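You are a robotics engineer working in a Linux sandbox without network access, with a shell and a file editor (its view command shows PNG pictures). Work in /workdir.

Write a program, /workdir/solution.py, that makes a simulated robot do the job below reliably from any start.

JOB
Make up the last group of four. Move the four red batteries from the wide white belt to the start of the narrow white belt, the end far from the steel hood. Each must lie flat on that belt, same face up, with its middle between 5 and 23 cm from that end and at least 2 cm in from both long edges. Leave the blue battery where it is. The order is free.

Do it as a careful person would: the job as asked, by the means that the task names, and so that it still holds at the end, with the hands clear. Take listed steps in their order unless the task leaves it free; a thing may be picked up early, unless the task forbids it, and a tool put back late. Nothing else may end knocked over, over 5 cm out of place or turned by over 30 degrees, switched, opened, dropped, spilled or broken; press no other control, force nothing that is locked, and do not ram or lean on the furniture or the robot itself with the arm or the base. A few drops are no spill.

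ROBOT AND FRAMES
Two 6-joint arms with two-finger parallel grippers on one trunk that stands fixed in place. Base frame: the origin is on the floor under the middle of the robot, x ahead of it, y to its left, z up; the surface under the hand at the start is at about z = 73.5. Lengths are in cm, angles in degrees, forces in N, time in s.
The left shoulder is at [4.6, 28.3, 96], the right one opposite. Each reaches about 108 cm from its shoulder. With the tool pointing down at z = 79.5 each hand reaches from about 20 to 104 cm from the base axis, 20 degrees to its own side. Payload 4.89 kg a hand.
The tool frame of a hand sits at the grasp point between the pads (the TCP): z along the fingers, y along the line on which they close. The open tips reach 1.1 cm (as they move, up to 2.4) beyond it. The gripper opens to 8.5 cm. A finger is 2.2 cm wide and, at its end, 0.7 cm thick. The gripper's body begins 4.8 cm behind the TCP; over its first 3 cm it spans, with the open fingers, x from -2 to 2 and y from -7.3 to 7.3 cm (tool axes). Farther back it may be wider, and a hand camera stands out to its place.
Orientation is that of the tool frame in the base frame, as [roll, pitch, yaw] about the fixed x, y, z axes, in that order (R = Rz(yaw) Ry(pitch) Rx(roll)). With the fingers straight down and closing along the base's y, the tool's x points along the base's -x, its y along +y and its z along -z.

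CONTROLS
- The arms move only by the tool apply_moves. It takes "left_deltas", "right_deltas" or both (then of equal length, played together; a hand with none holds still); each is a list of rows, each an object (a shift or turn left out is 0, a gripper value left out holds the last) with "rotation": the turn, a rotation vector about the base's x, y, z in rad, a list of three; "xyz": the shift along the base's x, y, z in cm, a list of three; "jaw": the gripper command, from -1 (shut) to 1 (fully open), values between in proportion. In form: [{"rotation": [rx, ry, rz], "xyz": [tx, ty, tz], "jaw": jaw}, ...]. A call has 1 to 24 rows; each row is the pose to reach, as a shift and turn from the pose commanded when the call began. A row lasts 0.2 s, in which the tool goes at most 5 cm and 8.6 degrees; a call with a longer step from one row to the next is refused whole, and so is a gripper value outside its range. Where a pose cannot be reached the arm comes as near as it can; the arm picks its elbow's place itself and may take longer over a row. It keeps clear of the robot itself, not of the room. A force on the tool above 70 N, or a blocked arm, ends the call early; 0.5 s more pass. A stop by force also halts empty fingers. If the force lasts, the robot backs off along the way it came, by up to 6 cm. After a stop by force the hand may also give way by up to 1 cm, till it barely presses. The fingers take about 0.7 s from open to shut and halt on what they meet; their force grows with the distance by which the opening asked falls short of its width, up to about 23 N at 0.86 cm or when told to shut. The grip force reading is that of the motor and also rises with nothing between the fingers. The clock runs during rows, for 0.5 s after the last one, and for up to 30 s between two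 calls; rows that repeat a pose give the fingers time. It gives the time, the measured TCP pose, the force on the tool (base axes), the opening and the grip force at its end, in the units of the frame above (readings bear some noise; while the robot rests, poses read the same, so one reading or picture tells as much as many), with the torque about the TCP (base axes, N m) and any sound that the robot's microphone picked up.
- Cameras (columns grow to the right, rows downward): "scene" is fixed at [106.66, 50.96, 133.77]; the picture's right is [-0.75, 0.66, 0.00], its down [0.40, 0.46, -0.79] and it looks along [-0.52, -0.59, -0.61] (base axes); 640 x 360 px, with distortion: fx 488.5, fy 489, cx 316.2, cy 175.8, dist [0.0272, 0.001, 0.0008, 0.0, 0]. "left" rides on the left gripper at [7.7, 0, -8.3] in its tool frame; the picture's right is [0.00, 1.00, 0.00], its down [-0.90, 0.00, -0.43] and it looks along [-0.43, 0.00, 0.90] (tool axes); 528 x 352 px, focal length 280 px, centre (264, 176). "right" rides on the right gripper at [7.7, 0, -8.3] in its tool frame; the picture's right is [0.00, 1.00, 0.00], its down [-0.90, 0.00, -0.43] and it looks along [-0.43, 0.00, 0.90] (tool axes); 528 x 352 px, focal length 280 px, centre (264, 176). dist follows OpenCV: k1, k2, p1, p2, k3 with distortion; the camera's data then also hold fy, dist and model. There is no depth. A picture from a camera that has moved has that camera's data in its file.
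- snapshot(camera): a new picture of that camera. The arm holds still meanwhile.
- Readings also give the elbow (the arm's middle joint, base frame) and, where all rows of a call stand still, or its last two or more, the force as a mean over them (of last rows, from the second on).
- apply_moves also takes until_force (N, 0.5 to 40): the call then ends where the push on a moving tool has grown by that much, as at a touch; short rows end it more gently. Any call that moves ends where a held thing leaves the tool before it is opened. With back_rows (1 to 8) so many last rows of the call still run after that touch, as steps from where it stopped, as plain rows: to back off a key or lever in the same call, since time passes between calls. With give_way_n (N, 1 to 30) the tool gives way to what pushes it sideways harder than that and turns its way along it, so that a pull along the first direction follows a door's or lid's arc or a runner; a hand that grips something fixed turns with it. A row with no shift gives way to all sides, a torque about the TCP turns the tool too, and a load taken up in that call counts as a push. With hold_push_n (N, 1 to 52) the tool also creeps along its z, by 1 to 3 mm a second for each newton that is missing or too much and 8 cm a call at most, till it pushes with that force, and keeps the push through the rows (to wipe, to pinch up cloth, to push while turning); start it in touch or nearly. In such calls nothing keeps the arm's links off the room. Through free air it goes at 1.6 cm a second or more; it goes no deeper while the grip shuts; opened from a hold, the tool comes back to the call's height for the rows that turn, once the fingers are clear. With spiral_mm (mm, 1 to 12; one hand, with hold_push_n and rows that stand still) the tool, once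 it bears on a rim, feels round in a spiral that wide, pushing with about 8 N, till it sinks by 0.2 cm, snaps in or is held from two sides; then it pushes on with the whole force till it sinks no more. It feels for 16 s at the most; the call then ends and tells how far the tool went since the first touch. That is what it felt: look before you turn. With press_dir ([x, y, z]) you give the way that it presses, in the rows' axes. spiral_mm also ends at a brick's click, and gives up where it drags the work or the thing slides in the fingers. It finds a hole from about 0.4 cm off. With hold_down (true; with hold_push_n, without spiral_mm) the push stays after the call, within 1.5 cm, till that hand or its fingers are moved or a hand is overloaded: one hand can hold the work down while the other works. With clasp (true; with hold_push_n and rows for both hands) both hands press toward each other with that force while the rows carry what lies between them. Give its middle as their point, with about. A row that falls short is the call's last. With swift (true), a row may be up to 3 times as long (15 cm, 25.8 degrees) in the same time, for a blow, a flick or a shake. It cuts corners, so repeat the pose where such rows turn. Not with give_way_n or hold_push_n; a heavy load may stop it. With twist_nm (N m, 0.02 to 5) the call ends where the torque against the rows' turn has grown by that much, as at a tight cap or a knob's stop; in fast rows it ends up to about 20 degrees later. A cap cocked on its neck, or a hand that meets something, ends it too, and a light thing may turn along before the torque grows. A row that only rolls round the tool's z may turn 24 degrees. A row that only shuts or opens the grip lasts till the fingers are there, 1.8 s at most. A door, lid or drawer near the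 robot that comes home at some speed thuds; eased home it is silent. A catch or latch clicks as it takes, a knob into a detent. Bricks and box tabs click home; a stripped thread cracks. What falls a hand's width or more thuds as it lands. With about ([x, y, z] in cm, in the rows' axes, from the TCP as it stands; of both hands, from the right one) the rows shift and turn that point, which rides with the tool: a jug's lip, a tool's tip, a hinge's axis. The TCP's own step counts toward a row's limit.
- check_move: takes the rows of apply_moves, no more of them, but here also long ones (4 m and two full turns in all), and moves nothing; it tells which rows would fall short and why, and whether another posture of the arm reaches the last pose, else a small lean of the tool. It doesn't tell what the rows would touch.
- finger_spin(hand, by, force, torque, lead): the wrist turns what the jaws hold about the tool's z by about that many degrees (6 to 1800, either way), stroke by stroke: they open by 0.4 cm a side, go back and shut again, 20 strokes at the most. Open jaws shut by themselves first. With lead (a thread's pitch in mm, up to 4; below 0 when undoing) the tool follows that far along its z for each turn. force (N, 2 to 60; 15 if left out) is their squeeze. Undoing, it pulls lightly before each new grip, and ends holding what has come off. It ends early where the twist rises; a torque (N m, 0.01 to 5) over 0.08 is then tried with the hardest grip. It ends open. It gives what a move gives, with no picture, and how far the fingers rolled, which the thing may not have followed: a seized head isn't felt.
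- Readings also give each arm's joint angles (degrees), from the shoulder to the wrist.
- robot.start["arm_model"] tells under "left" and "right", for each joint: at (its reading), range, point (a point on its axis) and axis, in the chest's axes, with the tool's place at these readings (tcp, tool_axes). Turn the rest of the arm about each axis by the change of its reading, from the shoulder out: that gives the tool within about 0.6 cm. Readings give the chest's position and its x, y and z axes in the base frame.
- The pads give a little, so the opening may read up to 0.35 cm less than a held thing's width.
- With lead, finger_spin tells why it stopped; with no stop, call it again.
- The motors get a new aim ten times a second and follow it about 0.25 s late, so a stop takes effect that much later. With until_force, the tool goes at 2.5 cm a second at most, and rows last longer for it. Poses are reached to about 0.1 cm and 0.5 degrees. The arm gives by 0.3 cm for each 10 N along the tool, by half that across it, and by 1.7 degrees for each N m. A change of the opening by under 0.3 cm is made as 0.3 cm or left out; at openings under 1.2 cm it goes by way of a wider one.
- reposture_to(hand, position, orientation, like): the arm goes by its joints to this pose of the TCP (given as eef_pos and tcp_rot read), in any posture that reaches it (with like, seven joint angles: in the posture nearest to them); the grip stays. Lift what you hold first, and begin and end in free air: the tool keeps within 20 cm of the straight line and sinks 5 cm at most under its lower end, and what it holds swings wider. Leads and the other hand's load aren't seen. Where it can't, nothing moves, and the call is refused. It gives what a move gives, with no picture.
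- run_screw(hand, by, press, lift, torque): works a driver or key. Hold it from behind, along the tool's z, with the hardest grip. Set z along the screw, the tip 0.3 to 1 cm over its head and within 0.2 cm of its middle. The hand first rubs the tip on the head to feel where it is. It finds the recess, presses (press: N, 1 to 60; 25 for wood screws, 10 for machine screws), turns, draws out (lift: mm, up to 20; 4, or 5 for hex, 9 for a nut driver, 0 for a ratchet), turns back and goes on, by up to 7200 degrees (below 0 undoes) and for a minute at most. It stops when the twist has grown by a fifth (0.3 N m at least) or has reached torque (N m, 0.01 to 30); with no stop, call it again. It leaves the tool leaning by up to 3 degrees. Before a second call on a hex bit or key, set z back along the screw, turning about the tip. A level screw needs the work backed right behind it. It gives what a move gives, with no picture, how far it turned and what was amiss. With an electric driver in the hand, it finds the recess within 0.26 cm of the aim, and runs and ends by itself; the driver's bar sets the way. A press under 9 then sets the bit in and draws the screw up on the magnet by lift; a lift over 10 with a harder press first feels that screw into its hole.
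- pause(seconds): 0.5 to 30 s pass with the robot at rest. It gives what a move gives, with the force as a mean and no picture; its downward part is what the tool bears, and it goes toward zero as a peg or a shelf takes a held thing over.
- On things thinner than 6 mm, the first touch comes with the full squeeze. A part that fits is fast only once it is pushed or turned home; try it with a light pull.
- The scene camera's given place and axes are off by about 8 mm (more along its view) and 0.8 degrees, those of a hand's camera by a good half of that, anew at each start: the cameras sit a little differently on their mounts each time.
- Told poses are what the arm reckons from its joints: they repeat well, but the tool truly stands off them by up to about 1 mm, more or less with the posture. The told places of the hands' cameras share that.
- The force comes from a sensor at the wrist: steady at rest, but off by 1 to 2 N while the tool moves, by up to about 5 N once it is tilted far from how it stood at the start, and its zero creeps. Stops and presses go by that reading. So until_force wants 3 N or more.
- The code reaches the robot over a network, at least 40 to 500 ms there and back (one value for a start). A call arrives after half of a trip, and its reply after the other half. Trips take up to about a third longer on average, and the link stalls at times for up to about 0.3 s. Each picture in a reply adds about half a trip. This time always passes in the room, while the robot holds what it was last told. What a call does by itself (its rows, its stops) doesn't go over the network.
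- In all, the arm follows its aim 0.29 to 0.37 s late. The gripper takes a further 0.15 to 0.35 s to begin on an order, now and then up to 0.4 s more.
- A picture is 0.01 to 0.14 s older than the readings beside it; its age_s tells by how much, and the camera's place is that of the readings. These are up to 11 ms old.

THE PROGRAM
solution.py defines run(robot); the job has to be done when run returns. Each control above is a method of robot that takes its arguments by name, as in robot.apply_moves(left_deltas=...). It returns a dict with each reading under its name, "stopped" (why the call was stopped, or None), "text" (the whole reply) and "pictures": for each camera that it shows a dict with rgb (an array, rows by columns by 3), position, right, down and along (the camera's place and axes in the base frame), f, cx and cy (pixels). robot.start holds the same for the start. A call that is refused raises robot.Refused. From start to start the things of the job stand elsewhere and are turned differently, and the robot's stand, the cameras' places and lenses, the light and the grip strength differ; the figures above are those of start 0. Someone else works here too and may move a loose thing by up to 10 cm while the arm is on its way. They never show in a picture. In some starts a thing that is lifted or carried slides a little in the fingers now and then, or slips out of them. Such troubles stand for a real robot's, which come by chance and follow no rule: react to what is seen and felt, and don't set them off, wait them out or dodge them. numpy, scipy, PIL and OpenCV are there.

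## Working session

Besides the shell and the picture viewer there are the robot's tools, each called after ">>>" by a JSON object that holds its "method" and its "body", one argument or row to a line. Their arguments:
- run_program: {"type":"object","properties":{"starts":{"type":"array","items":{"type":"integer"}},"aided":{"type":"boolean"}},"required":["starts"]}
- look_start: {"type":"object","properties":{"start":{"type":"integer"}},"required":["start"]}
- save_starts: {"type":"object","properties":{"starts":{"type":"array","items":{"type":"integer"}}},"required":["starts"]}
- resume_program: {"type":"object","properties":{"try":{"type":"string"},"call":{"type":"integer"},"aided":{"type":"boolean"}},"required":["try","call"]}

Start 0 reads:
time: 0.0
left_eef_pos: [58.13, 23.34, 99.44]
left_tcp_rot: [-179.9, 0.0, -180.0]
left_wrist_force: [0.0, 0.0, 0.0]
left_wrist_torque: [0.0, 0.0, 0.0]
left_finger_gap: 8.51
left_grip_force: 0.0
left_joint angles: [5.6, 9.7, 0.0, 101.6, 111.4, 89.9, 5.7]
left_elbow: [13.08, 40.6, 137.9]
right_eef_pos: [64.2, -24.19, 99.89]
right_tcp_rot: [-180.0, 0.0, 180.0]
right_wrist_force: [0.0, 0.0, 0.0]
right_wrist_torque: [0.0, 0.0, 0.0]
right_finger_gap: 8.51
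right_grip_force: 0.2
right_joint angles: [4.3, 16.8, 0.0, 92.0, 108.8, 90.0, 4.3]
right_elbow: [18.2, -40.4, 136.71]
chest position: [-0.01, 0.01, 96.0]
chest axes: [[1.0, -0.0002, 0.0], [0.0002, 1.0, 0.0], [0.0, 0.0, 1.0]]
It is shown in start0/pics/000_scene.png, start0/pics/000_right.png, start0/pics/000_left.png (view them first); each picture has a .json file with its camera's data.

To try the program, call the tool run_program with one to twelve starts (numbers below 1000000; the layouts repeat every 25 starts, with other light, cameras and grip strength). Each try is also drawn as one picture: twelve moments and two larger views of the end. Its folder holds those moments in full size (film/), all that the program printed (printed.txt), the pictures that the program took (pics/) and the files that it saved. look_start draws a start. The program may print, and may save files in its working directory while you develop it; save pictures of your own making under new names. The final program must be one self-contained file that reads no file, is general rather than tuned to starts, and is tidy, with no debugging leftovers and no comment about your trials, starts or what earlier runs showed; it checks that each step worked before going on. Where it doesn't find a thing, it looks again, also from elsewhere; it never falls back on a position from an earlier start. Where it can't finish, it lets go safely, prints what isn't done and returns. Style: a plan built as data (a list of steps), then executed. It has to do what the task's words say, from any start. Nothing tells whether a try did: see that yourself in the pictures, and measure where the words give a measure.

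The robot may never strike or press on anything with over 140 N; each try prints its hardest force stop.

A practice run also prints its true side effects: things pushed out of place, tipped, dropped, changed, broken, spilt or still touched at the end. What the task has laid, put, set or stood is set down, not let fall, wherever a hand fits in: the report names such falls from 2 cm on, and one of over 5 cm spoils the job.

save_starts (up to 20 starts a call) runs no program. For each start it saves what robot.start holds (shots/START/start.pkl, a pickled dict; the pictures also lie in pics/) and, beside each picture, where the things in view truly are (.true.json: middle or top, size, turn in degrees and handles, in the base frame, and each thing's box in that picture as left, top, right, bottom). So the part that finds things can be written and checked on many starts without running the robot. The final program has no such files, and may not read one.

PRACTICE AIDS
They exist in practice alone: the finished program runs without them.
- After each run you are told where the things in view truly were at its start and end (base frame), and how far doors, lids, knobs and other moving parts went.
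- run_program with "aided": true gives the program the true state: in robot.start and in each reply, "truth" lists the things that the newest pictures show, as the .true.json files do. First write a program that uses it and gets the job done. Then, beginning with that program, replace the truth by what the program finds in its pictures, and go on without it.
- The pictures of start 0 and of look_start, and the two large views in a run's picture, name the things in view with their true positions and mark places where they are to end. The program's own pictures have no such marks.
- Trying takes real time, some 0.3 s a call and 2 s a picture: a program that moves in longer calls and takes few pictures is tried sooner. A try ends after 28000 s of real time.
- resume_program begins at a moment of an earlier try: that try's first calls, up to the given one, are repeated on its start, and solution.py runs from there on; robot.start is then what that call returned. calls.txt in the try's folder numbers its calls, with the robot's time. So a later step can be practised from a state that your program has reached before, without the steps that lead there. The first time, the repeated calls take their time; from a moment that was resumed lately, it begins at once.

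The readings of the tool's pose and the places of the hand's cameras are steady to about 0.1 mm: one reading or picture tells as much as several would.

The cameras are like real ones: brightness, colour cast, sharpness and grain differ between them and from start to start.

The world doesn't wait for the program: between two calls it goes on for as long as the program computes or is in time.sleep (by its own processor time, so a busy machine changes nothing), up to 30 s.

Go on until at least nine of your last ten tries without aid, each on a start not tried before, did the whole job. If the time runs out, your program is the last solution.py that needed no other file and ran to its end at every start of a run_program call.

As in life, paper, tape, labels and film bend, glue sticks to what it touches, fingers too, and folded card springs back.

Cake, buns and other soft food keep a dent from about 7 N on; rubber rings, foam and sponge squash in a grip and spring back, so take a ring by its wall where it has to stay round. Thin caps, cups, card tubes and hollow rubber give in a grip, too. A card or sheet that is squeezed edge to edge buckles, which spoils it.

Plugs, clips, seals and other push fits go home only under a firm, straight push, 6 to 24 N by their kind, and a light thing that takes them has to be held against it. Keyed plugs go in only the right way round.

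```bash
cd /workdir; ls -laR . | head -50; cat start0/pics/*.json; nproc; python3 -c "import cv2, numpy, scipy; print(cv2.__version__, numpy.__version__, scipy.__version__)"
```

```text
.:
total 16
drwxr-xr-x  4 agent agent 4096 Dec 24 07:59 .
drwxr-xr-x 22 root  root  4096 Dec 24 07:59 ..
drwxr-xr-x  2 agent agent 4096 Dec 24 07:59 pics
drwxr-xr-x  3 agent agent 4096 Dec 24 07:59 start0

./pics:
total 8
drwxr-xr-x 2 agent agent 4096 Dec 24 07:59 .
drwxr-xr-x 4 agent agent 4096 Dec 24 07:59 ..

./start0:
total 12
drwxr-xr-x 3 agent agent 4096 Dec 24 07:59 .
drwxr-xr-x 4 agent agent 4096 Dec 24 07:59 ..
drwxr-xr-x 2 agent agent 4096 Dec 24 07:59 pics

./start0/pics:
total 796
drwxr-xr-x 2 agent agent   4096 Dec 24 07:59 .
drwxr-xr-x 3 agent agent   4096 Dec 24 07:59 ..
-rw-r--r-- 1 agent agent    192 Jan  1  1970 000_left.json
-rw-r--r-- 1 agent agent 218550 Jan  1  1970 000_left.png
-rw-r--r-- 1 agent agent    196 Jan  1  1970 000_right.json
-rw-r--r-- 1 agent agent 204376 Jan  1  1970 000_right.png
-rw-r--r-- 1 agent agent    270 Jan  1  1970 000_scene.json
-rw-r--r-- 1 agent agent 367271 Jan  1  1970 000_scene.png
{"position": [50.44, 23.44, 107.7], "right": [-0.0007, 1.0, -0.0014], "down": [0.9023, 0.0013, 0.431], "along": [0.431, -0.0009, -0.9023], "f": 279.8, "cx": 264.0, "cy": 176.0, "age_s": 0.071}{"position": [56.47, -24.16, 108.18], "right": [0.0007, 1.0, -0.0005], "down": [0.9026, -0.0004, 0.4304], "along": [0.4304, -0.0006, -0.9026], "f": 279.8, "cx": 264.0, "cy": 176.0, "age_s": 0.067}{"position": [106.66, 50.96, 133.77], "right": [-0.7497, 0.6618, 0.0], "down": [0.4031, 0.4566, -0.7931], "along": [-0.5249, -0.5946, -0.6091], "f": 488.5, "cx": 316.2, "cy": 175.8, "fy": 489.0, "dist": [0.0272, 0.001, 0.0008, 0.0, 0], "model": "radial", "age_s": 0.072}2
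4.12.0 2.3.5 1.16.1
```

View /workdir/start0/pics/000_scene.png

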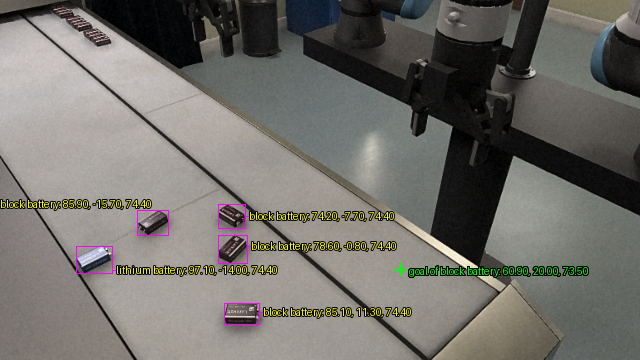

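View /workdir/start0/pics/000_right.png

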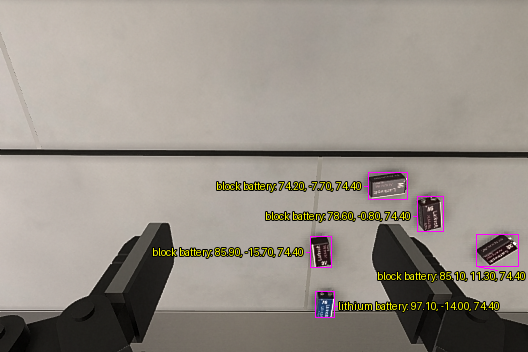

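View /workdir/start0/pics/000_left.png

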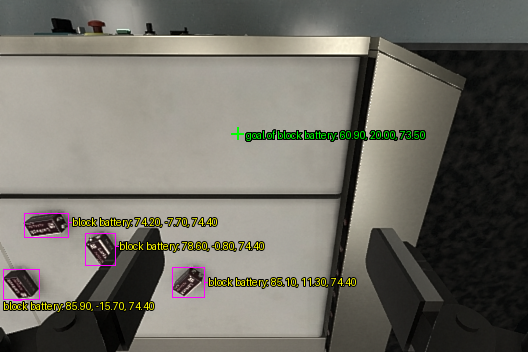

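>>> {"method": "save_starts", "body": {
  "starts": [0,1,2,3,4,5,6,7,8,9,10,11,12,13,14,15,16,17,18,19]
}}

```text
shots/0: start.pkl, pics/000_scene.true.json, pics/000_right.true.json, pics/000_left.true.json
shots/1: start.pkl, pics/000_scene.true.json, pics/000_right.true.json, pics/000_left.true.json
shots/2: start.pkl, pics/000_scene.true.json, pics/000_right.true.json, pics/000_left.true.json
shots/3: start.pkl, pics/000_scene.true.json, pics/000_right.true.json, pics/000_left.true.json
shots/4: start.pkl, pics/000_scene.true.json, pics/000_right.true.json, pics/000_left.true.json
shots/5: start.pkl, pics/000_scene.true.json, pics/000_right.true.json, pics/000_left.true.json
shots/6: start.pkl, pics/000_scene.true.json, pics/000_right.true.json, pics/000_left.true.json
shots/7: start.pkl, pics/000_scene.true.json, pics/000_right.true.json, pics/000_left.true.json
shots/8: start.pkl, pics/000_scene.true.json, pics/000_right.true.json, pics/000_left.true.json
shots/9: start.pkl, pics/000_scene.true.json, pics/000_right.true.json, pics/000_left.true.json
shots/10: start.pkl, pics/000_scene.true.json, pics/000_right.true.json, pics/000_left.true.json
shots/11: start.pkl, pics/000_scene.true.json, pics/000_right.true.json, pics/000_left.true.json
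shots/12: start.pkl, pics/000_scene.true.json, pics/000_right.true.json, pics/000_left.true.json
shots/13: start.pkl, pics/000_scene.true.json, pics/000_right.true.json, pics/000_left.true.json
shots/14: start.pkl, pics/000_scene.true.json, pics/000_right.true.json, pics/000_left.true.json
shots/15: start.pkl, pics/000_scene.true.json, pics/000_right.true.json, pics/000_left.true.json
shots/16: start.pkl, pics/000_scene.true.json, pics/000_right.true.json, pics/000_left.true.json
shots/17: start.pkl, pics/000_scene.true.json, pics/000_right.true.json, pics/000_left.true.json
shots/18: start.pkl, pics/000_scene.true.json, pics/000_right.true.json, pics/000_left.true.json
shots/19: start.pkl, pics/000_scene.true.json, pics/000_right.true.json, pics/000_left.true.json
```

```bash
cd /workdir; ls shots/0/pics; cat shots/0/pics/*.true.json; python3 -c "
import pickle
s=pickle.load(open('shots/0/start.pkl','rb'))
for k,v in s.items():
    if k=='pictures':
        for c,p in v.items(): print(c,{a:(b if a!='rgb' else b.shape) for a,b in p.items()})
    else: print(k,v)
"
mkdir -p tmp; cat > mont.py <<'E'
import pickle,sys,numpy as np,cv2
for g in range(5):
    rows=[]
    for i in range(g*4,g*4+4):
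        s=pickle.load(open(f'shots/{i}/start.pkl','rb'))
        ims=[cv2.copyMakeBorder(s['pictures'][c]['rgb'],0,360-s['pictures'][c]['rgb'].shape[0],0,0,0) for c in ('scene','right','left')]
        r=np.hstack(ims).copy(); cv2.putText(r,str(i),(5,25),0,1,(255,255,0),2); rows.append(r)
    cv2.imwrite(f'tmp/m{g}.png',np.vstack(rows)[:,:,::-1])
E
python3 mont.py
```

```text
000_left.json
000_left.png
000_left.true.json
000_right.json
000_right.png
000_right.true.json
000_scene.json
000_scene.png
000_scene.true.json
{"time_s": 0.0, "things": [{"name": "block battery", "centre": [85.1, 11.3, 74.4], "size": [2.6, 4.8, 1.7], "yaw": -133.0, "tilt": 0, "foot_top_z": [73.5, 75.2], "box": [172, 267, 204, 297]}, {"name": "outfeed belt start", "top": [60.9, 20.0, 73.5], "size": [18.0, 15.0], "yaw": -90.0}, {"name": "block battery", "centre": [85.9, -15.7, 74.4], "size": [2.6, 4.8, 1.7], "yaw": 100.0, "tilt": 0, "foot_top_z": [73.5, 75.2], "box": [3, 269, 39, 299]}, {"name": "block battery", "centre": [78.6, -0.8, 74.4], "size": [2.6, 4.8, 1.7], "yaw": -72.0, "tilt": 0, "foot_top_z": [73.5, 75.2], "box": [85, 233, 115, 265]}, {"name": "block battery", "centre": [74.2, -7.7, 74.4], "size": [2.6, 4.8, 1.7], "yaw": -171.0, "tilt": 0, "foot_top_z": [73.5, 75.2], "box": [24, 213, 68, 237]}, {"name": "lithium battery", "centre": [97.1, -14.0, 74.4], "size": [2.6, 4.8, 1.7], "yaw": -90.0, "tilt": 0, "foot_top_z": [73.5, 75.2]}]}{"time_s": 0.0, "things": [{"name": "block battery", "centre": [85.1, 11.3, 74.4], "size": [2.6, 4.8, 1.7], "yaw": -133.0, "tilt": 0, "foot_top_z": [73.5, 75.2], "box": [476, 234, 518, 266]}, {"name": "outfeed belt start", "top": [60.9, 20.0, 73.5], "size": [18.0, 15.0], "yaw": -90.0}, {"name": "block battery", "centre": [85.9, -15.7, 74.4], "size": [2.6, 4.8, 1.7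], "yaw": 100.0, "tilt": 0, "foot_top_z": [73.5, 75.2], "box": [310, 236, 331, 267]}, {"name": "block battery", "centre": [78.6, -0.8, 74.4], "size": [2.6, 4.8, 1.7], "yaw": -72.0, "tilt": 0, "foot_top_z": [73.5, 75.2], "box": [417, 196, 443, 231]}, {"name": "block battery", "centre": [74.2, -7.7, 74.4], "size": [2.6, 4.8, 1.7], "yaw": -171.0, "tilt": 0, "foot_top_z": [73.5, 75.2], "box": [368, 172, 407, 199]}, {"name": "lithium battery", "centre": [97.1, -14.0, 74.4], "size": [2.6, 4.8, 1.7], "yaw": -90.0, "tilt": 0, "foot_top_z": [73.5, 75.2], "box": [315, 291, 334, 317]}]}{"time_s": 0.0, "things": [{"name": "block battery", "centre": [85.1, 11.3, 74.4], "size": [2.6, 4.8, 1.7], "yaw": -133.0, "tilt": 0, "foot_top_z": [73.5, 75.2], "box": [224, 303, 259, 324]}, {"name": "outfeed belt start", "top": [60.9, 20.0, 73.5], "size": [18.0, 15.0], "yaw": -90.0}, {"name": "block battery", "centre": [85.9, -15.7, 74.4], "size": [2.6, 4.8, 1.7], "yaw": 100.0, "tilt": 0, "foot_top_z": [73.5, 75.2], "box": [137, 210, 168, 235]}, {"name": "block battery", "centre": [78.6, -0.8, 74.4], "size": [2.6, 4.8, 1.7], "yaw": -72.0, "tilt": 0, "foot_top_z": [73.5, 75.2], "box": [218, 235, 247, 263]}, {"name": "block battery", "centre": [74.2, -7.7, 74.4], "size": [2.6, 4.8, 1.7], "yaw": -171.0, "tilt": 0, "foot_top_z": [73.5, 75.2], "box": [218, 204, 245, 228]}, {"name": "lithium battery", "centre": [97.1, -14.0, 74.4], "size": [2.6, 4.8, 1.7], "yaw": -90.0, "tilt": 0, "foot_top_z": [73.5, 75.2], "box": [76, 246, 112, 273]}]}stopped None
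text time: 0.0
left_eef_pos: [58.13, 23.34, 99.44]
left_tcp_rot: [-179.9, 0.0, -180.0]
left_wrist_force: [0.0, 0.0, 0.0]
left_wrist_torque: [0.0, 0.0, 0.0]
left_finger_gap: 8.51
left_grip_force: 0.0
left_joint angles: [5.6, 9.7, 0.0, 101.6, 111.4, 89.9, 5.7]
left_elbow: [13.08, 40.6, 137.9]
right_eef_pos: [64.2, -24.19, 99.89]
right_tcp_rot: [-180.0, 0.0, 180.0]
right_wrist_force: [0.0, 0.0, 0.0]
right_wrist_torque: [0.0, 0.0, 0.0]
right_finger_gap: 8.51
right_grip_force: 0.2
right_joint angles: [4.3, 16.8, 0.0, 92.0, 108.8, 90.0, 4.3]
right_elbow: [18.2, -40.4, 136.71]
chest position: [-0.01, 0.01, 96.0]
chest axes: [[1.0, -0.0002, 0.0], [0.0002, 1.0, 0.0], [0.0, 0.0, 1.0]]
time 0.0
left_eef_pos [58.13, 23.34, 99.44]
left_tcp_rot [-179.9, 0.0, -180.0]
left_wrist_force [0.0, 0.0, 0.0]
left_wrist_torque [0.0, 0.0, 0.0]
left_finger_gap 8.51
left_grip_force 0.0
left_joint angles [5.6, 9.7, 0.0, 101.6, 111.4, 89.9, 5.7]
left_elbow [13.08, 40.6, 137.9]
right_eef_pos [64.2, -24.19, 99.89]
right_tcp_rot [-180.0, 0.0, 180.0]
right_wrist_force [0.0, 0.0, 0.0]
right_wrist_torque [0.0, 0.0, 0.0]
right_finger_gap 8.51
right_grip_force 0.2
right_joint angles [4.3, 16.8, 0.0, 92.0, 108.8, 90.0, 4.3]
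right_elbow [18.2, -40.4, 136.71]
chest position [-0.01, 0.01, 96.0]
chest axes [[1.0, -0.0002, 0.0], [0.0002, 1.0, 0.0], [0.0, 0.0, 1.0]]
scene {'position': array([106.66,  50.96, 133.77]), 'right': array([-0.7497,  0.6618,  0.    ]), 'down': array([ 0.4031,  0.4566, -0.7931]), 'along': array([-0.5249, -0.5946, -0.6091]), 'f': 488.5, 'cx': 316.2, 'cy': 175.8, 'fy': 489.0, 'dist': array([0.0272, 0.001 , 0.0008, 0.    , 0.    ]), 'model': 'radial', 'age_s': 0.072, 'rgb': (360, 640, 3)}
right {'position': array([ 56.47, -24.16, 108.18]), 'right': array([ 7.e-04,  1.e+00, -5.e-04]), 'down': array([ 9.026e-01, -4.000e-04,  4.304e-01]), 'along': array([ 4.304e-01, -6.000e-04, -9.026e-01]), 'f': 279.8, 'cx': 264.0, 'cy': 176.0, 'age_s': 0.067, 'rgb': (352, 528, 3)}
left {'position': array([ 50.44,  23.44, 107.7 ]), 'right': array([-7.0e-04,  1.0e+00, -1.4e-03]), 'down': array([0.9023, 0.0013, 0.431 ]), 'along': array([ 4.310e-01, -9.000e-04, -9.023e-01]), 'f': 279.8, 'cx': 264.0, 'cy': 176.0, 'age_s': 0.071, 'rgb': (352, 528, 3)}
arm_model {'left': {'at': [5.63, 9.73, 0.0, 101.59, 111.38, 89.95, 5.68], 'range': [[-170.0, 170.0], [-95.0, 112.0], [0.0, 0.0], [2.0, 164.0], [-66.0, 273.0], [-170.0, 170.0], [-175.0, 175.0]], 'point': [[6.0, 42.0, 0.0], [4.65, 28.27, 0.0], [4.65, 28.27, 0.0], [13.08, 40.6, 41.89], [49.42, 37.01, 27.63], [48.18, 24.38, 27.63], [58.14, 23.38, 17.64]], 'axis': [[0.0, 0.0, -1.0], [0.0981, 0.9952, 0.0], [0.0, 0.0, 0.0], [0.0981, 0.9952, 0.0], [-0.0981, -0.9952, 0.0], [0.9952, -0.0981, 0.0009], [-0.0008, 0.001, 1.0]], 'slides': [False, False, False, False, False, False, False], 'tcp': [58.15, 23.37, 3.44], 'tool_axes': [[-1.0, -0.0009, -0.0008], [-0.0009, 1.0, -0.001], [0.0008, -0.001, -1.0]]}, 'right': {'at': [4.31, 16.8, 0.0, 91.97, 108.76, 90.0, 4.34],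 'range': [[-170.0, 170.0], [-95.0, 112.0], [0.0, 0.0], [2.0, 164.0], [-66.0, 273.0], [-170.0, 170.0], [-175.0, 175.0]], 'point': [[6.0, -42.0, 0.0], [4.96, -28.24, 0.0], [4.96, -28.24, 0.0], [18.19, -40.38, 40.69], [55.21, -37.59, 28.08], [54.25, -24.92, 28.08], [64.22, -24.17, 18.08]], 'axis': [[0.0, 0.0, 1.0], [-0.0752, 0.9972, 0.0], [0.0, 0.0, 0.0], [-0.0752, 0.9972, 0.0], [0.0752, -0.9972, 0.0], [-0.9972, -0.0752, 0.0001], [-0.0001, -0.0001, -1.0]], 'slides': [False, False, False, False, False, False, False], 'tcp': [64.22, -24.17, 3.87], 'tool_axes': [[-1.0, 0.0005, 0.0001], [0.0005, 1.0, -0.0001], [-0.0001, -0.0001, -1.0]]}}
```

View /workdir/tmp/m0.png

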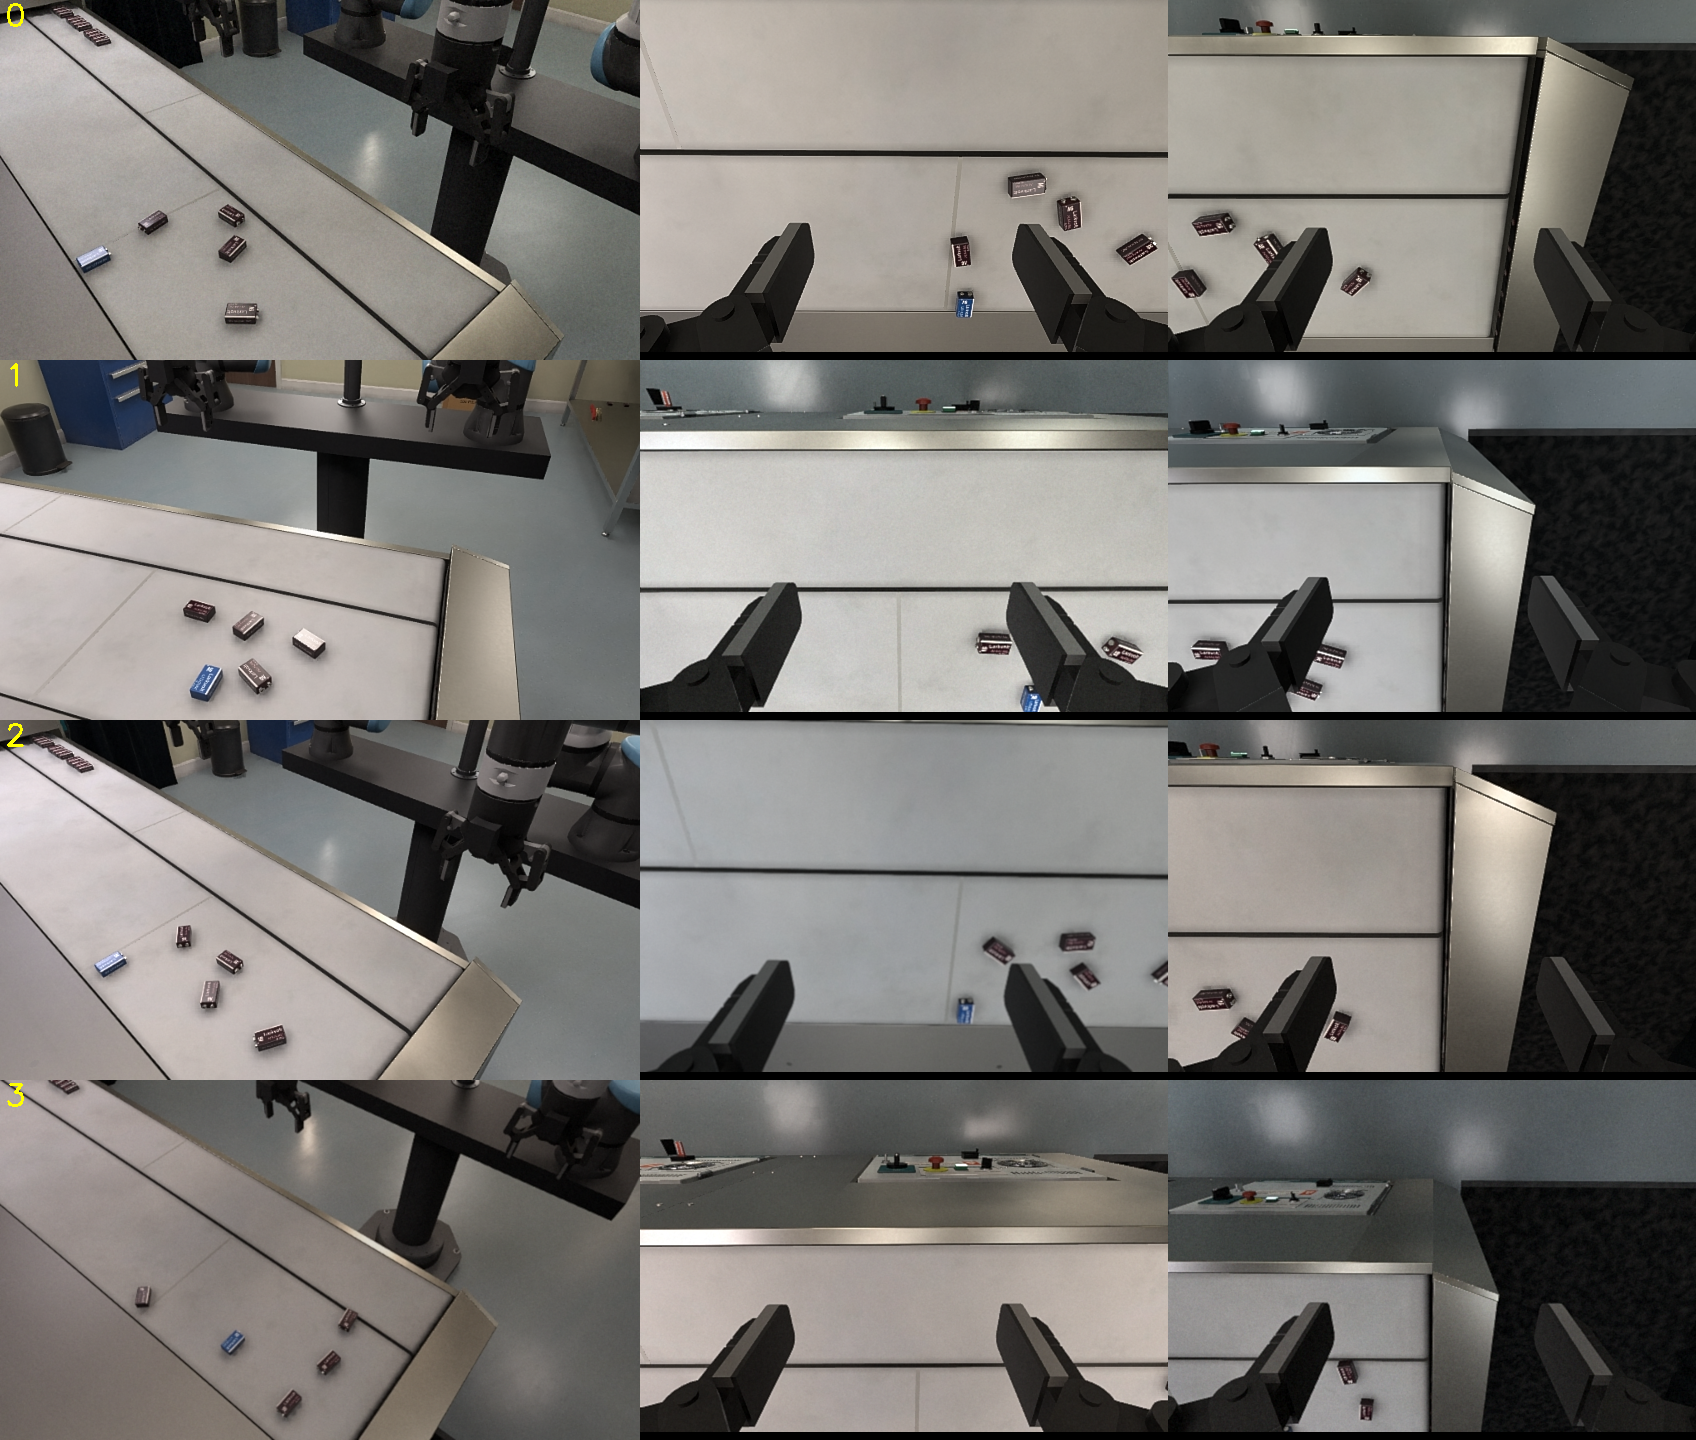

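View /workdir/tmp/m1.png

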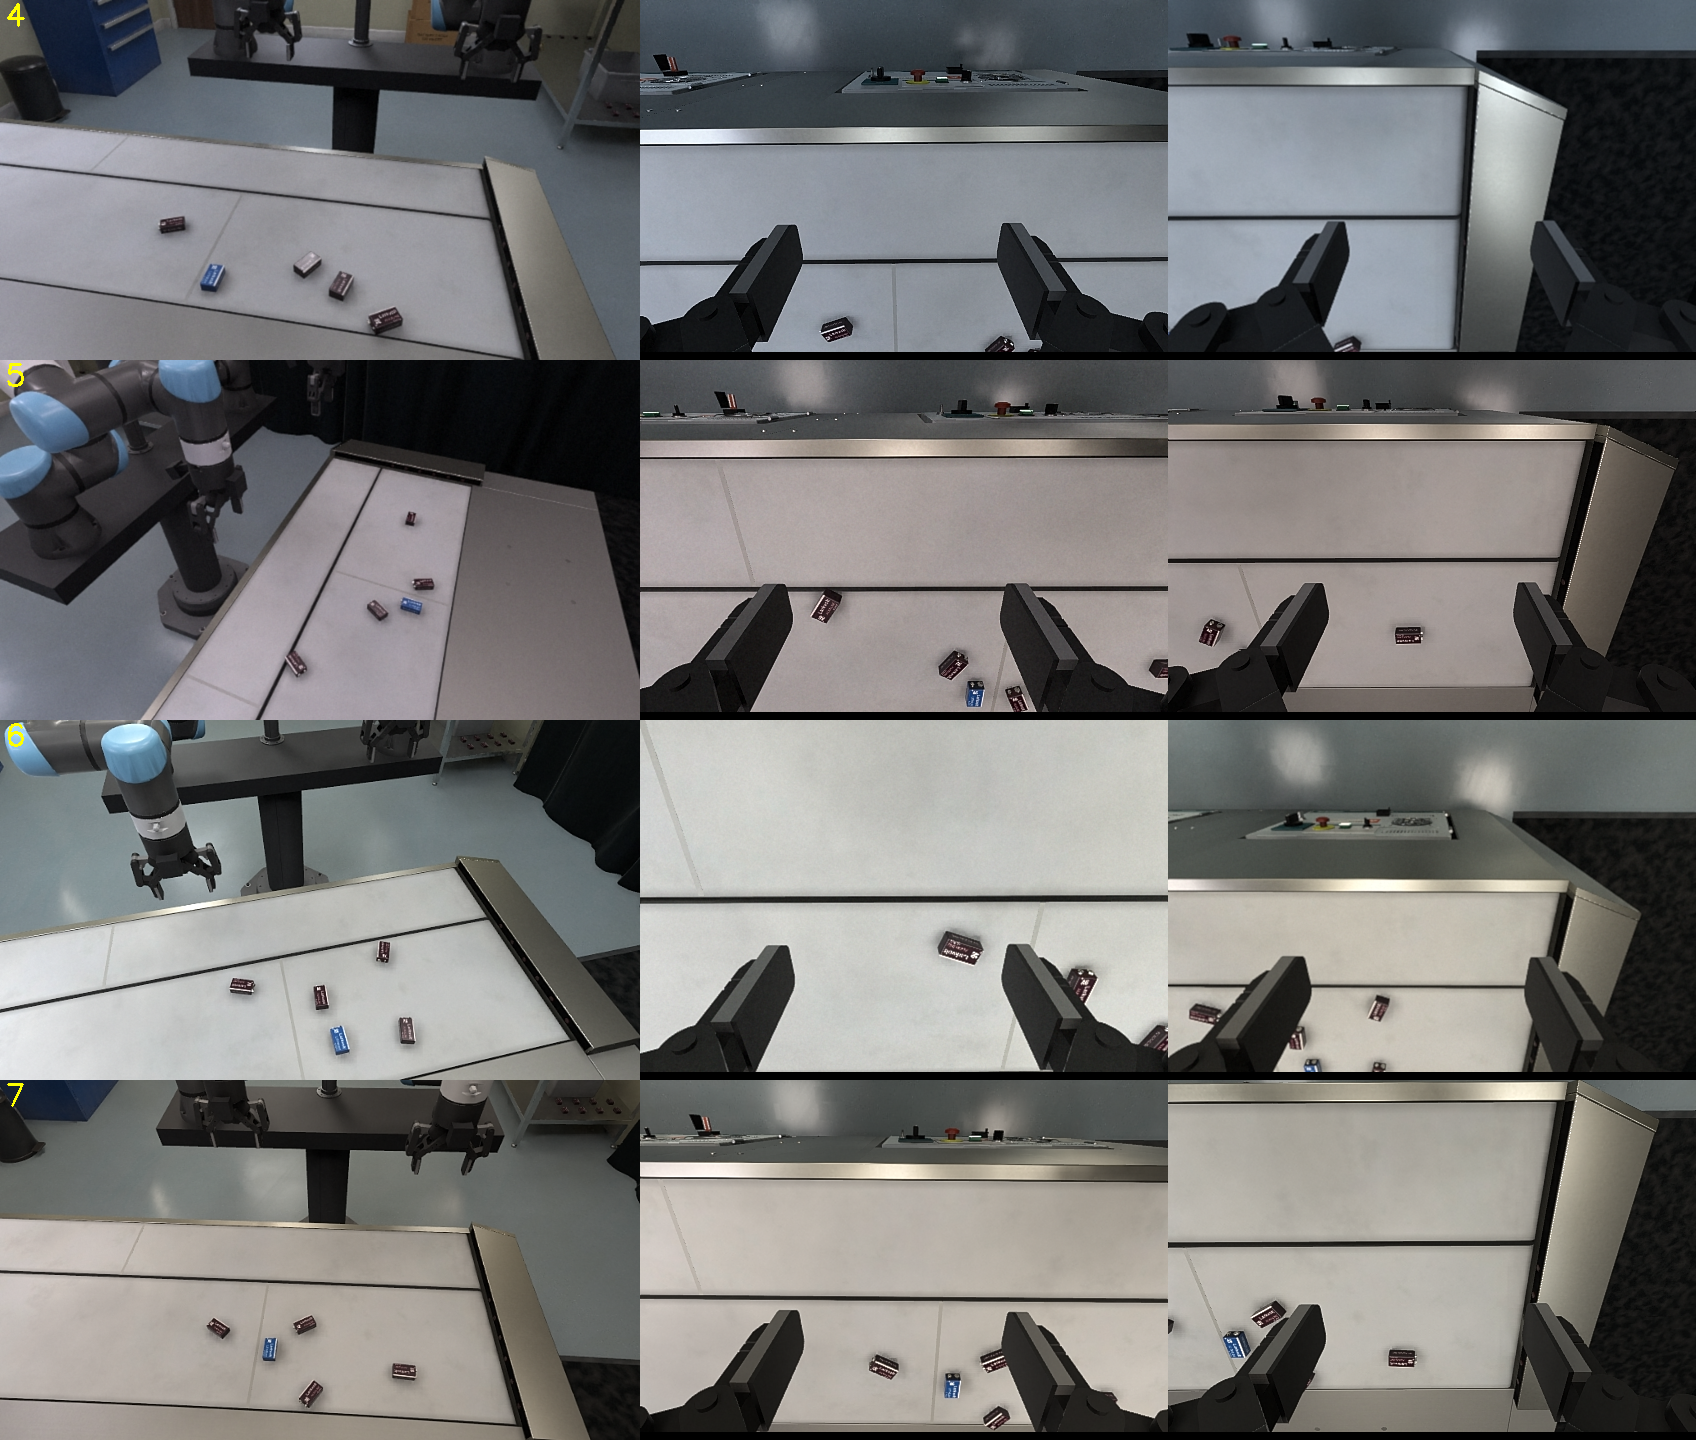

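>>> {"method": "save_starts", "body": {
  "starts": [20,21,22,23,24,25,26,27,28,29,50,75]
}}

```text
shots/20: start.pkl, pics/000_scene.true.json, pics/000_right.true.json, pics/000_left.true.json
shots/21: start.pkl, pics/000_scene.true.json, pics/000_right.true.json, pics/000_left.true.json
shots/22: start.pkl, pics/000_scene.true.json, pics/000_right.true.json, pics/000_left.true.json
shots/23: start.pkl, pics/000_scene.true.json, pics/000_right.true.json, pics/000_left.true.json
shots/24: start.pkl, pics/000_scene.true.json, pics/000_right.true.json, pics/000_left.true.json
shots/25: start.pkl, pics/000_scene.true.json, pics/000_right.true.json, pics/000_left.true.json
shots/26: start.pkl, pics/000_scene.true.json, pics/000_right.true.json, pics/000_left.true.json
shots/27: start.pkl, pics/000_scene.true.json, pics/000_right.true.json, pics/000_left.true.json
shots/28: start.pkl, pics/000_scene.true.json, pics/000_right.true.json, pics/000_left.true.json
shots/29: start.pkl, pics/000_scene.true.json, pics/000_right.true.json, pics/000_left.true.json
shots/50: start.pkl, pics/000_scene.true.json, pics/000_right.true.json, pics/000_left.true.json
shots/75: start.pkl, pics/000_scene.true.json, pics/000_right.true.json, pics/000_left.true.json
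```

```bash
cd /workdir; cat > stats.py <<'E'
import pickle,json,glob,numpy as np,os
for i in sorted(int(d) for d in os.listdir('shots')):
    s=pickle.load(open(f'shots/{i}/start.pkl','rb'))
    T={}
    for f in glob.glob(f'shots/{i}/pics/*.true.json'):
        for t in json.load(open(f))['things']:
            T[(t['name'],tuple(t.get('centre',t.get('top'))))]=t
    g=[t for t in T.values() if 'belt' in t['name']]
    R=[t for t in T.values() if t['name']=='block battery']; B=[t for t in T.values() if 'lith' in t['name']]
    P=np.array([t['centre'] for t in R+B]); D=np.linalg.norm(P[:,None]-P[None],axis=2)+np.eye(len(P))*99
    print(i,'L',s['left_eef_pos'],s['left_tcp_rot'],'R',s['right_eef_pos'],'goal',[(t['top'],t['size'],t['yaw']) for t in g])
    print('    ',[(*t['centre'],t['yaw']) for t in R],'B',[(*t['centre'][:2],t['yaw']) for t in B],'mind %.1f'%D.min(), {t['name'] for t in T.values()}-{'block battery','lithium battery','outfeed belt start'}, {tuple(t['size']) for t in R+B})
E
python3 stats.py
```

```text
0 L [58.13, 23.34, 99.44] [-179.9, 0.0, -180.0] R [64.2, -24.19, 99.89] goal [([60.9, 20.0, 73.5], [18.0, 15.0], -90.0)]
     [(85.1, 11.3, 74.4, -133.0), (85.9, -15.7, 74.4, 100.0), (78.6, -0.8, 74.4, -72.0), (74.2, -7.7, 74.4, -171.0)] B [(97.1, -14.0, -90.0)] mind 8.2 set() {(2.6, 4.8, 1.7)}
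1 L [55.61, 32.52, 99.15] [179.9, 0.0, -180.0] R [59.63, -16.35, 96.31] goal [([65.9, 20.0, 73.5], [18.0, 15.0], -90.0)]
     [(93.4, 10.7, 74.4, 149.0), (84.6, 5.8, 74.4, -110.0), (85.4, 15.8, 74.4, -23.0), (84.0, -3.4, 74.4, -4.0)] B [] mind 9.2 set() {(2.6, 4.8, 1.7)}
2 L [62.48, 33.06, 96.01] [-179.9, 0.0, 179.9] R [68.79, -25.48, 102.86] goal [([65.9, 20.0, 73.5], [18.0, 15.0], -90.0)]
     [(91.2, 18.4, 74.4, 61.0), (92.5, 5.0, 74.4, 134.0), (85.6, 1.8, 74.4, -175.0), (87.6, -10.0, 74.4, 143.0)] B [(100.3, -14.0, -90.0)] mind 7.6 set() {(2.6, 4.8, 1.7)}
3 L [48.04, 34.89, 103.7] [-180.0, 0.1, 179.9] R [57.18, -19.08, 93.45] goal [([70.9, 20.0, 73.5], [18.0, 15.0], -90.0)]
     [(103.7, 20.9, 74.4, 88.0), (92.6, 21.9, 74.4, 83.0), (82.4, 19.4, 74.4, 99.0), (105.5, -19.5, 74.4, -46.0)] B [] mind 10.5 set() {(2.6, 4.8, 1.7)}
4 L [60.31, 30.35, 97.43] [-180.0, 0.0, -180.0] R [53.83, -15.61, 96.49] goal [([65.9, 20.0, 73.5], [18.0, 15.0], -90.0)]
     [(103.0, 14.5, 74.4, 32.0), (94.0, 1.0, 74.4, -122.0), (97.5, 7.3, 74.4, -106.0), (88.7, -26.7, 74.4, 24.0)] B [] mind 7.2 set() {(2.6, 4.8, 1.7)}
5 L [55.41, 8.14, 102.74] [-179.9, 0.0, 180.0] R [53.42, -38.23, 97.81] goal [([60.9, 15.0, 73.5], [18.0, 15.0], -90.0)]
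     [(92.6, -18.6, 74.4, -66.0), (85.1, 4.7, 74.4, -179.0), (84.2, -30.1, 74.4, -122.0), (72.4, -49.1, 74.4, 57.0)] B [] mind 14.2 set() {(2.6, 4.8, 1.7)}
6 L [52.5, 19.65, 103.69] [180.0, 0.0, 180.0] R [73.77, -27.84, 92.97] goal [([70.9, 25.0, 73.5], [18.0, 15.0], -90.0)]
     [(102.1, 9.1, 74.4, -106.0), (91.8, -5.4, 74.4, -96.0), (84.4, 10.6, 74.4, 66.0), (86.0, -20.7, 74.4, 159.0)] B [(101.1, -4.0, -90.0)] mind 9.4 set() {(2.6, 4.8, 1.7)}
7 L [61.81, 23.82, 102.6] [-180.0, 0.0, 179.9] R [53.13, -17.91, 101.47] goal [([60.9, 25.0, 73.5], [18.0, 15.0], -90.0)]
     [(97.0, 0.2, 74.4, 54.0), (91.5, 19.0, 74.4, 176.0), (81.9, -2.2, 74.4, 30.0), (83.5, -21.3, 74.4, -31.0)] B [] mind 15.3 set() {(2.6, 4.8, 1.7)}
8 L [50.52, 38.03, 97.16] [-180.0, 0.1, -180.0] R [54.64, -12.6, 103.41] goal [([65.9, 25.0, 73.5], [18.0, 15.0], -90.0)]
     [(96.7, 17.2, 74.4, 151.0), (84.5, 21.6, 74.4, 50.0), (101.3, 10.2, 74.4, 81.0), (82.4, -3.1, 74.4, 149.0)] B [] mind 8.4 set() {(2.6, 4.8, 1.7)}
9 L [71.16, 26.77, 100.34] [180.0, 0.0, 179.9] R [55.99, -34.27, 103.47] goal [([60.9, 25.0, 73.5], [18.0, 15.0], -90.0)]
     [(74.2, -18.3, 74.4, -48.0), (74.2, -5.1, 74.4, -130.0), (96.6, -0.7, 74.4, -96.0), (80.7, -46.6, 74.4, 101.0)] B [] mind 13.2 set() {(2.6, 4.8, 1.7)}
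10 L [64.45, 30.57, 96.63] [-180.0, 0.0, -180.0] R [54.9, -11.09, 100.33] goal [([60.9, 20.0, 73.5], [18.0, 15.0], -90.0)]
     [(78.1, 19.6, 74.4, -131.0), (72.4, 12.1, 74.4, -170.0), (77.4, 4.3, 74.4, -159.0), (74.3, -8.0, 74.4, -47.0)] B [] mind 9.3 set() {(2.6, 4.8, 1.7)}
11 L [63.41, 6.67, 92.93] [180.0, 0.0, 180.0] R [55.88, -47.55, 102.34] goal [([65.9, 20.0, 73.5], [18.0, 15.0], -90.0)]
     [(84.9, -32.5, 74.4, 118.0), (86.8, -12.7, 74.4, -143.0), (84.4, -23.6, 74.4, -177.0), (81.6, -44.4, 74.4, 71.0)] B [] mind 8.9 set() {(2.6, 4.8, 1.7)}
12 L [55.83, 5.03, 102.74] [-180.0, 0.0, 180.0] R [60.69, -48.37, 97.9] goal [([65.9, 15.0, 73.5], [18.0, 15.0], -90.0)]
     [(79.3, -25.9, 74.4, -171.0), (90.5, -4.9, 74.4, -98.0), (93.1, -50.1, 74.4, -55.0), (86.6, -47.4, 74.4, -13.0)] B [] mind 7.0 set() {(2.6, 4.8, 1.7)}
13 L [56.01, 27.48, 94.0] [180.0, 0.0, 180.0] R [52.32, -20.28, 100.52] goal [([65.9, 15.0, 73.5], [18.0, 15.0], -90.0)]
     [(85.5, -2.2, 74.4, -1.0), (94.2, 11.8, 74.4, 138.0), (101.6, 15.7, 74.4, -39.0), (86.2, -18.4, 74.4, -172.0)] B [] mind 8.4 set() {(2.6, 4.8, 1.7)}
14 L [52.82, 18.74, 101.24] [-180.0, 0.0, -180.0] R [57.24, -34.03, 103.66] goal [([70.9, 15.0, 73.5], [18.0, 15.0], -90.0)]
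     [(82.2, 5.6, 74.4, 34.0), (92.1, -1.1, 74.4, -139.0), (93.5, -26.8, 74.4, -59.0), (82.9, -19.6, 74.4, -131.0)] B [] mind 12.0 set() {(2.6, 4.8, 1.7)}
15 L [66.21, 17.94, 98.84] [-180.0, 0.0, 180.0] R [56.32, -25.62, 103.57] goal [([65.9, 20.0, 73.5], [18.0, 15.0], -90.0)]
     [(98.5, 10.5, 74.4, 116.0), (102.7, -16.6, 74.4, -127.0), (89.4, -26.8, 74.4, 14.0), (98.6, -44.6, 74.4, 8.0)] B [] mind 16.8 set() {(2.6, 4.8, 1.7)}
16 L [66.42, 32.39, 100.6] [180.0, 0.1, 179.9] R [53.35, -17.25, 101.5] goal [([60.9, 25.0, 73.5], [18.0, 15.0], -90.0)]
     [(97.4, 21.9, 74.4, -11.0), (72.5, 10.3, 74.4, 45.0), (86.4, -9.4, 74.4, 52.0), (87.4, 8.4, 74.4, -93.0)] B [] mind 15.0 set() {(2.6, 4.8, 1.7)}
17 L [63.54, 43.63, 98.93] [180.0, 0.0, -180.0] R [53.64, -16.25, 97.78] goal [([65.9, 25.0, 73.5], [18.0, 15.0], -90.0)]
     [(86.9, 25.2, 74.4, -61.0), (88.1, 6.1, 74.4, 163.0), (97.4, 26.0, 74.4, 143.0), (82.8, -18.8, 74.4, -149.0)] B [] mind 10.5 set() {(2.6, 4.8, 1.7)}
18 L [70.99, 33.89, 94.8] [180.0, 0.0, 180.0] R [52.19, -20.46, 99.85] goal [([60.9, 20.0, 73.5], [18.0, 15.0], -90.0)]
     [(81.2, 10.5, 74.4, 93.0), (82.1, 18.6, 74.4, 106.0), (95.9, -24.3, 74.4, 57.0), (75.4, -22.5, 74.4, 130.0)] B [] mind 8.1 set() {(2.6, 4.8, 1.7)}
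19 L [65.91, 26.5, 94.05] [-180.0, 0.0, 179.9] R [56.18, -31.17, 103.45] goal [([65.9, 20.0, 73.5], [18.0, 15.0], -90.0)]
     [(79.8, 18.5, 74.4, -151.0), (90.5, 5.9, 74.4, -33.0), (87.3, -23.8, 74.4, -55.0), (91.5, -33.6, 74.4, 164.0)] B [] mind 10.7 set() {(2.6, 4.8, 1.7)}
20 L [60.47, 30.27, 101.62] [180.0, 0.0, 180.0] R [54.55, -12.89, 101.83] goal [([60.9, 20.0, 73.5], [18.0, 15.0], -90.0)]
     [(83.6, 2.2, 74.4, 123.0), (90.1, 21.5, 74.4, -171.0), (82.2, -9.9, 74.4, 15.0), (75.5, -0.2, 74.4, -46.0)] B [] mind 8.4 set() {(2.6, 4.8, 1.7)}
21 L [73.17, 33.04, 98.24] [-180.0, 0.0, 179.9] R [62.65, -26.98, 102.0] goal [([60.9, 15.0, 73.5], [18.0, 15.0], -90.0)]
     [(74.0, -10.8, 74.4, 5.0), (96.0, 9.6, 74.4, 49.0), (92.5, -32.5, 74.4, -87.0), (88.5, -11.3, 74.4, 56.0)] B [(87.3, -19.0, -90.0)] mind 7.8 set() {(2.6, 4.8, 1.7)}
22 L [65.83, 22.42, 101.77] [180.0, 0.0, 180.0] R [60.65, -41.23, 101.92] goal [([65.9, 15.0, 73.5], [18.0, 15.0], -90.0)]
     [(91.4, 5.9, 74.4, -165.0), (81.5, -2.4, 74.4, 141.0), (95.0, -45.3, 74.4, 109.0), (78.3, -24.9, 74.4, -103.0)] B [] mind 12.9 set() {(2.6, 4.8, 1.7)}
23 L [70.35, 37.11, 94.51] [180.0, 0.0, 180.0] R [68.86, -30.0, 100.49] goal [([70.9, 25.0, 73.5], [18.0, 15.0], -90.0)]
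     [(86.6, -4.5, 74.4, -88.0), (87.8, 20.5, 74.4, -7.0), (96.6, 14.8, 74.4, 132.0), (95.3, -32.9, 74.4, -61.0)] B [(92.0, -9.0, -90.0)] mind 7.0 set() {(2.6, 4.8, 1.7)}
24 L [62.32, 29.14, 99.33] [-180.0, 0.0, -180.0] R [58.77, -26.95, 97.76] goal [([65.9, 20.0, 73.5], [18.0, 15.0], -90.0)]
     [(81.3, 4.9, 74.4, 59.0), (96.9, 7.3, 74.4, 109.0), (81.9, -6.9, 74.4, -79.0), (92.1, -33.5, 74.4, 16.0)] B [(96.1, -19.5, -90.0)] mind 11.8 set() {(2.6, 4.8, 1.7)}
25 L [68.74, 27.96, 94.27] [180.0, 0.0, 179.9] R [67.48, -31.37, 96.96] goal [([60.9, 20.0, 73.5], [18.0, 15.0], -90.0)]
     [(85.1, 11.3, 74.4, -133.0), (85.9, -15.7, 74.4, 100.0), (78.6, -0.8, 74.4, -72.0), (74.2, -7.7, 74.4, -171.0)] B [(97.1, -14.0, -90.0)] mind 8.2 set() {(2.6, 4.8, 1.7)}
26 L [55.89, 28.68, 95.44] [180.0, 0.0, -180.0] R [55.11, -10.31, 103.79] goal [([65.9, 20.0, 73.5], [18.0, 15.0], -90.0)]
     [(93.4, 10.7, 74.4, 149.0), (84.6, 5.8, 74.4, -110.0), (85.4, 15.8, 74.4, -23.0), (84.0, -3.4, 74.4, -4.0)] B [] mind 9.2 set() {(2.6, 4.8, 1.7)}
27 L [58.04, 27.3, 103.51] [180.0, -0.1, 180.0] R [58.88, -19.9, 102.16] goal [([65.9, 20.0, 73.5], [18.0, 15.0], -90.0)]
     [(91.2, 18.4, 74.4, 61.0), (92.5, 5.0, 74.4, 134.0), (85.6, 1.8, 74.4, -175.0), (87.6, -10.0, 74.4, 143.0)] B [] mind 7.6 set() {(2.6, 4.8, 1.7)}
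28 L [59.07, 40.1, 95.38] [-180.0, 0.0, 180.0] R [60.52, -15.91, 98.26] goal [([70.9, 20.0, 73.5], [18.0, 15.0], -90.0)]
     [(103.7, 20.9, 74.4, 88.0), (92.6, 21.9, 74.4, 83.0), (82.4, 19.4, 74.4, 99.0), (105.5, -19.5, 74.4, -46.0)] B [] mind 10.5 set() {(2.6, 4.8, 1.7)}
29 L [63.67, 32.75, 98.23] [180.0, 0.0, 180.0] R [53.97, -15.11, 100.75] goal [([65.9, 20.0, 73.5], [18.0, 15.0], -90.0)]
     [(103.0, 14.5, 74.4, 32.0), (94.0, 1.0, 74.4, -122.0), (97.5, 7.3, 74.4, -106.0), (88.7, -26.7, 74.4, 24.0)] B [] mind 7.2 set() {(2.6, 4.8, 1.7)}
50 L [54.11, 24.66, 103.1] [-179.9, 0.1, 180.0] R [66.02, -28.16, 95.46] goal [([60.9, 20.0, 73.5], [18.0, 15.0], -90.0)]
     [(85.1, 11.3, 74.4, -133.0), (85.9, -15.7, 74.4, 100.0), (78.6, -0.8, 74.4, -72.0), (74.2, -7.7, 74.4, -171.0)] B [(97.1, -14.0, -90.0)] mind 8.2 set() {(2.6, 4.8, 1.7)}
75 L [70.23, 33.28, 99.89] [-180.0, 0.0, 180.0] R [53.84, -15.8, 102.97] goal [([60.9, 20.0, 73.5], [18.0, 15.0], -90.0)]
     [(85.1, 11.3, 74.4, -133.0), (85.9, -15.7, 74.4, 100.0), (78.6, -0.8, 74.4, -72.0), (74.2, -7.7, 74.4, -171.0)] B [] mind 8.2 set() {(2.6, 4.8, 1.7)}
```

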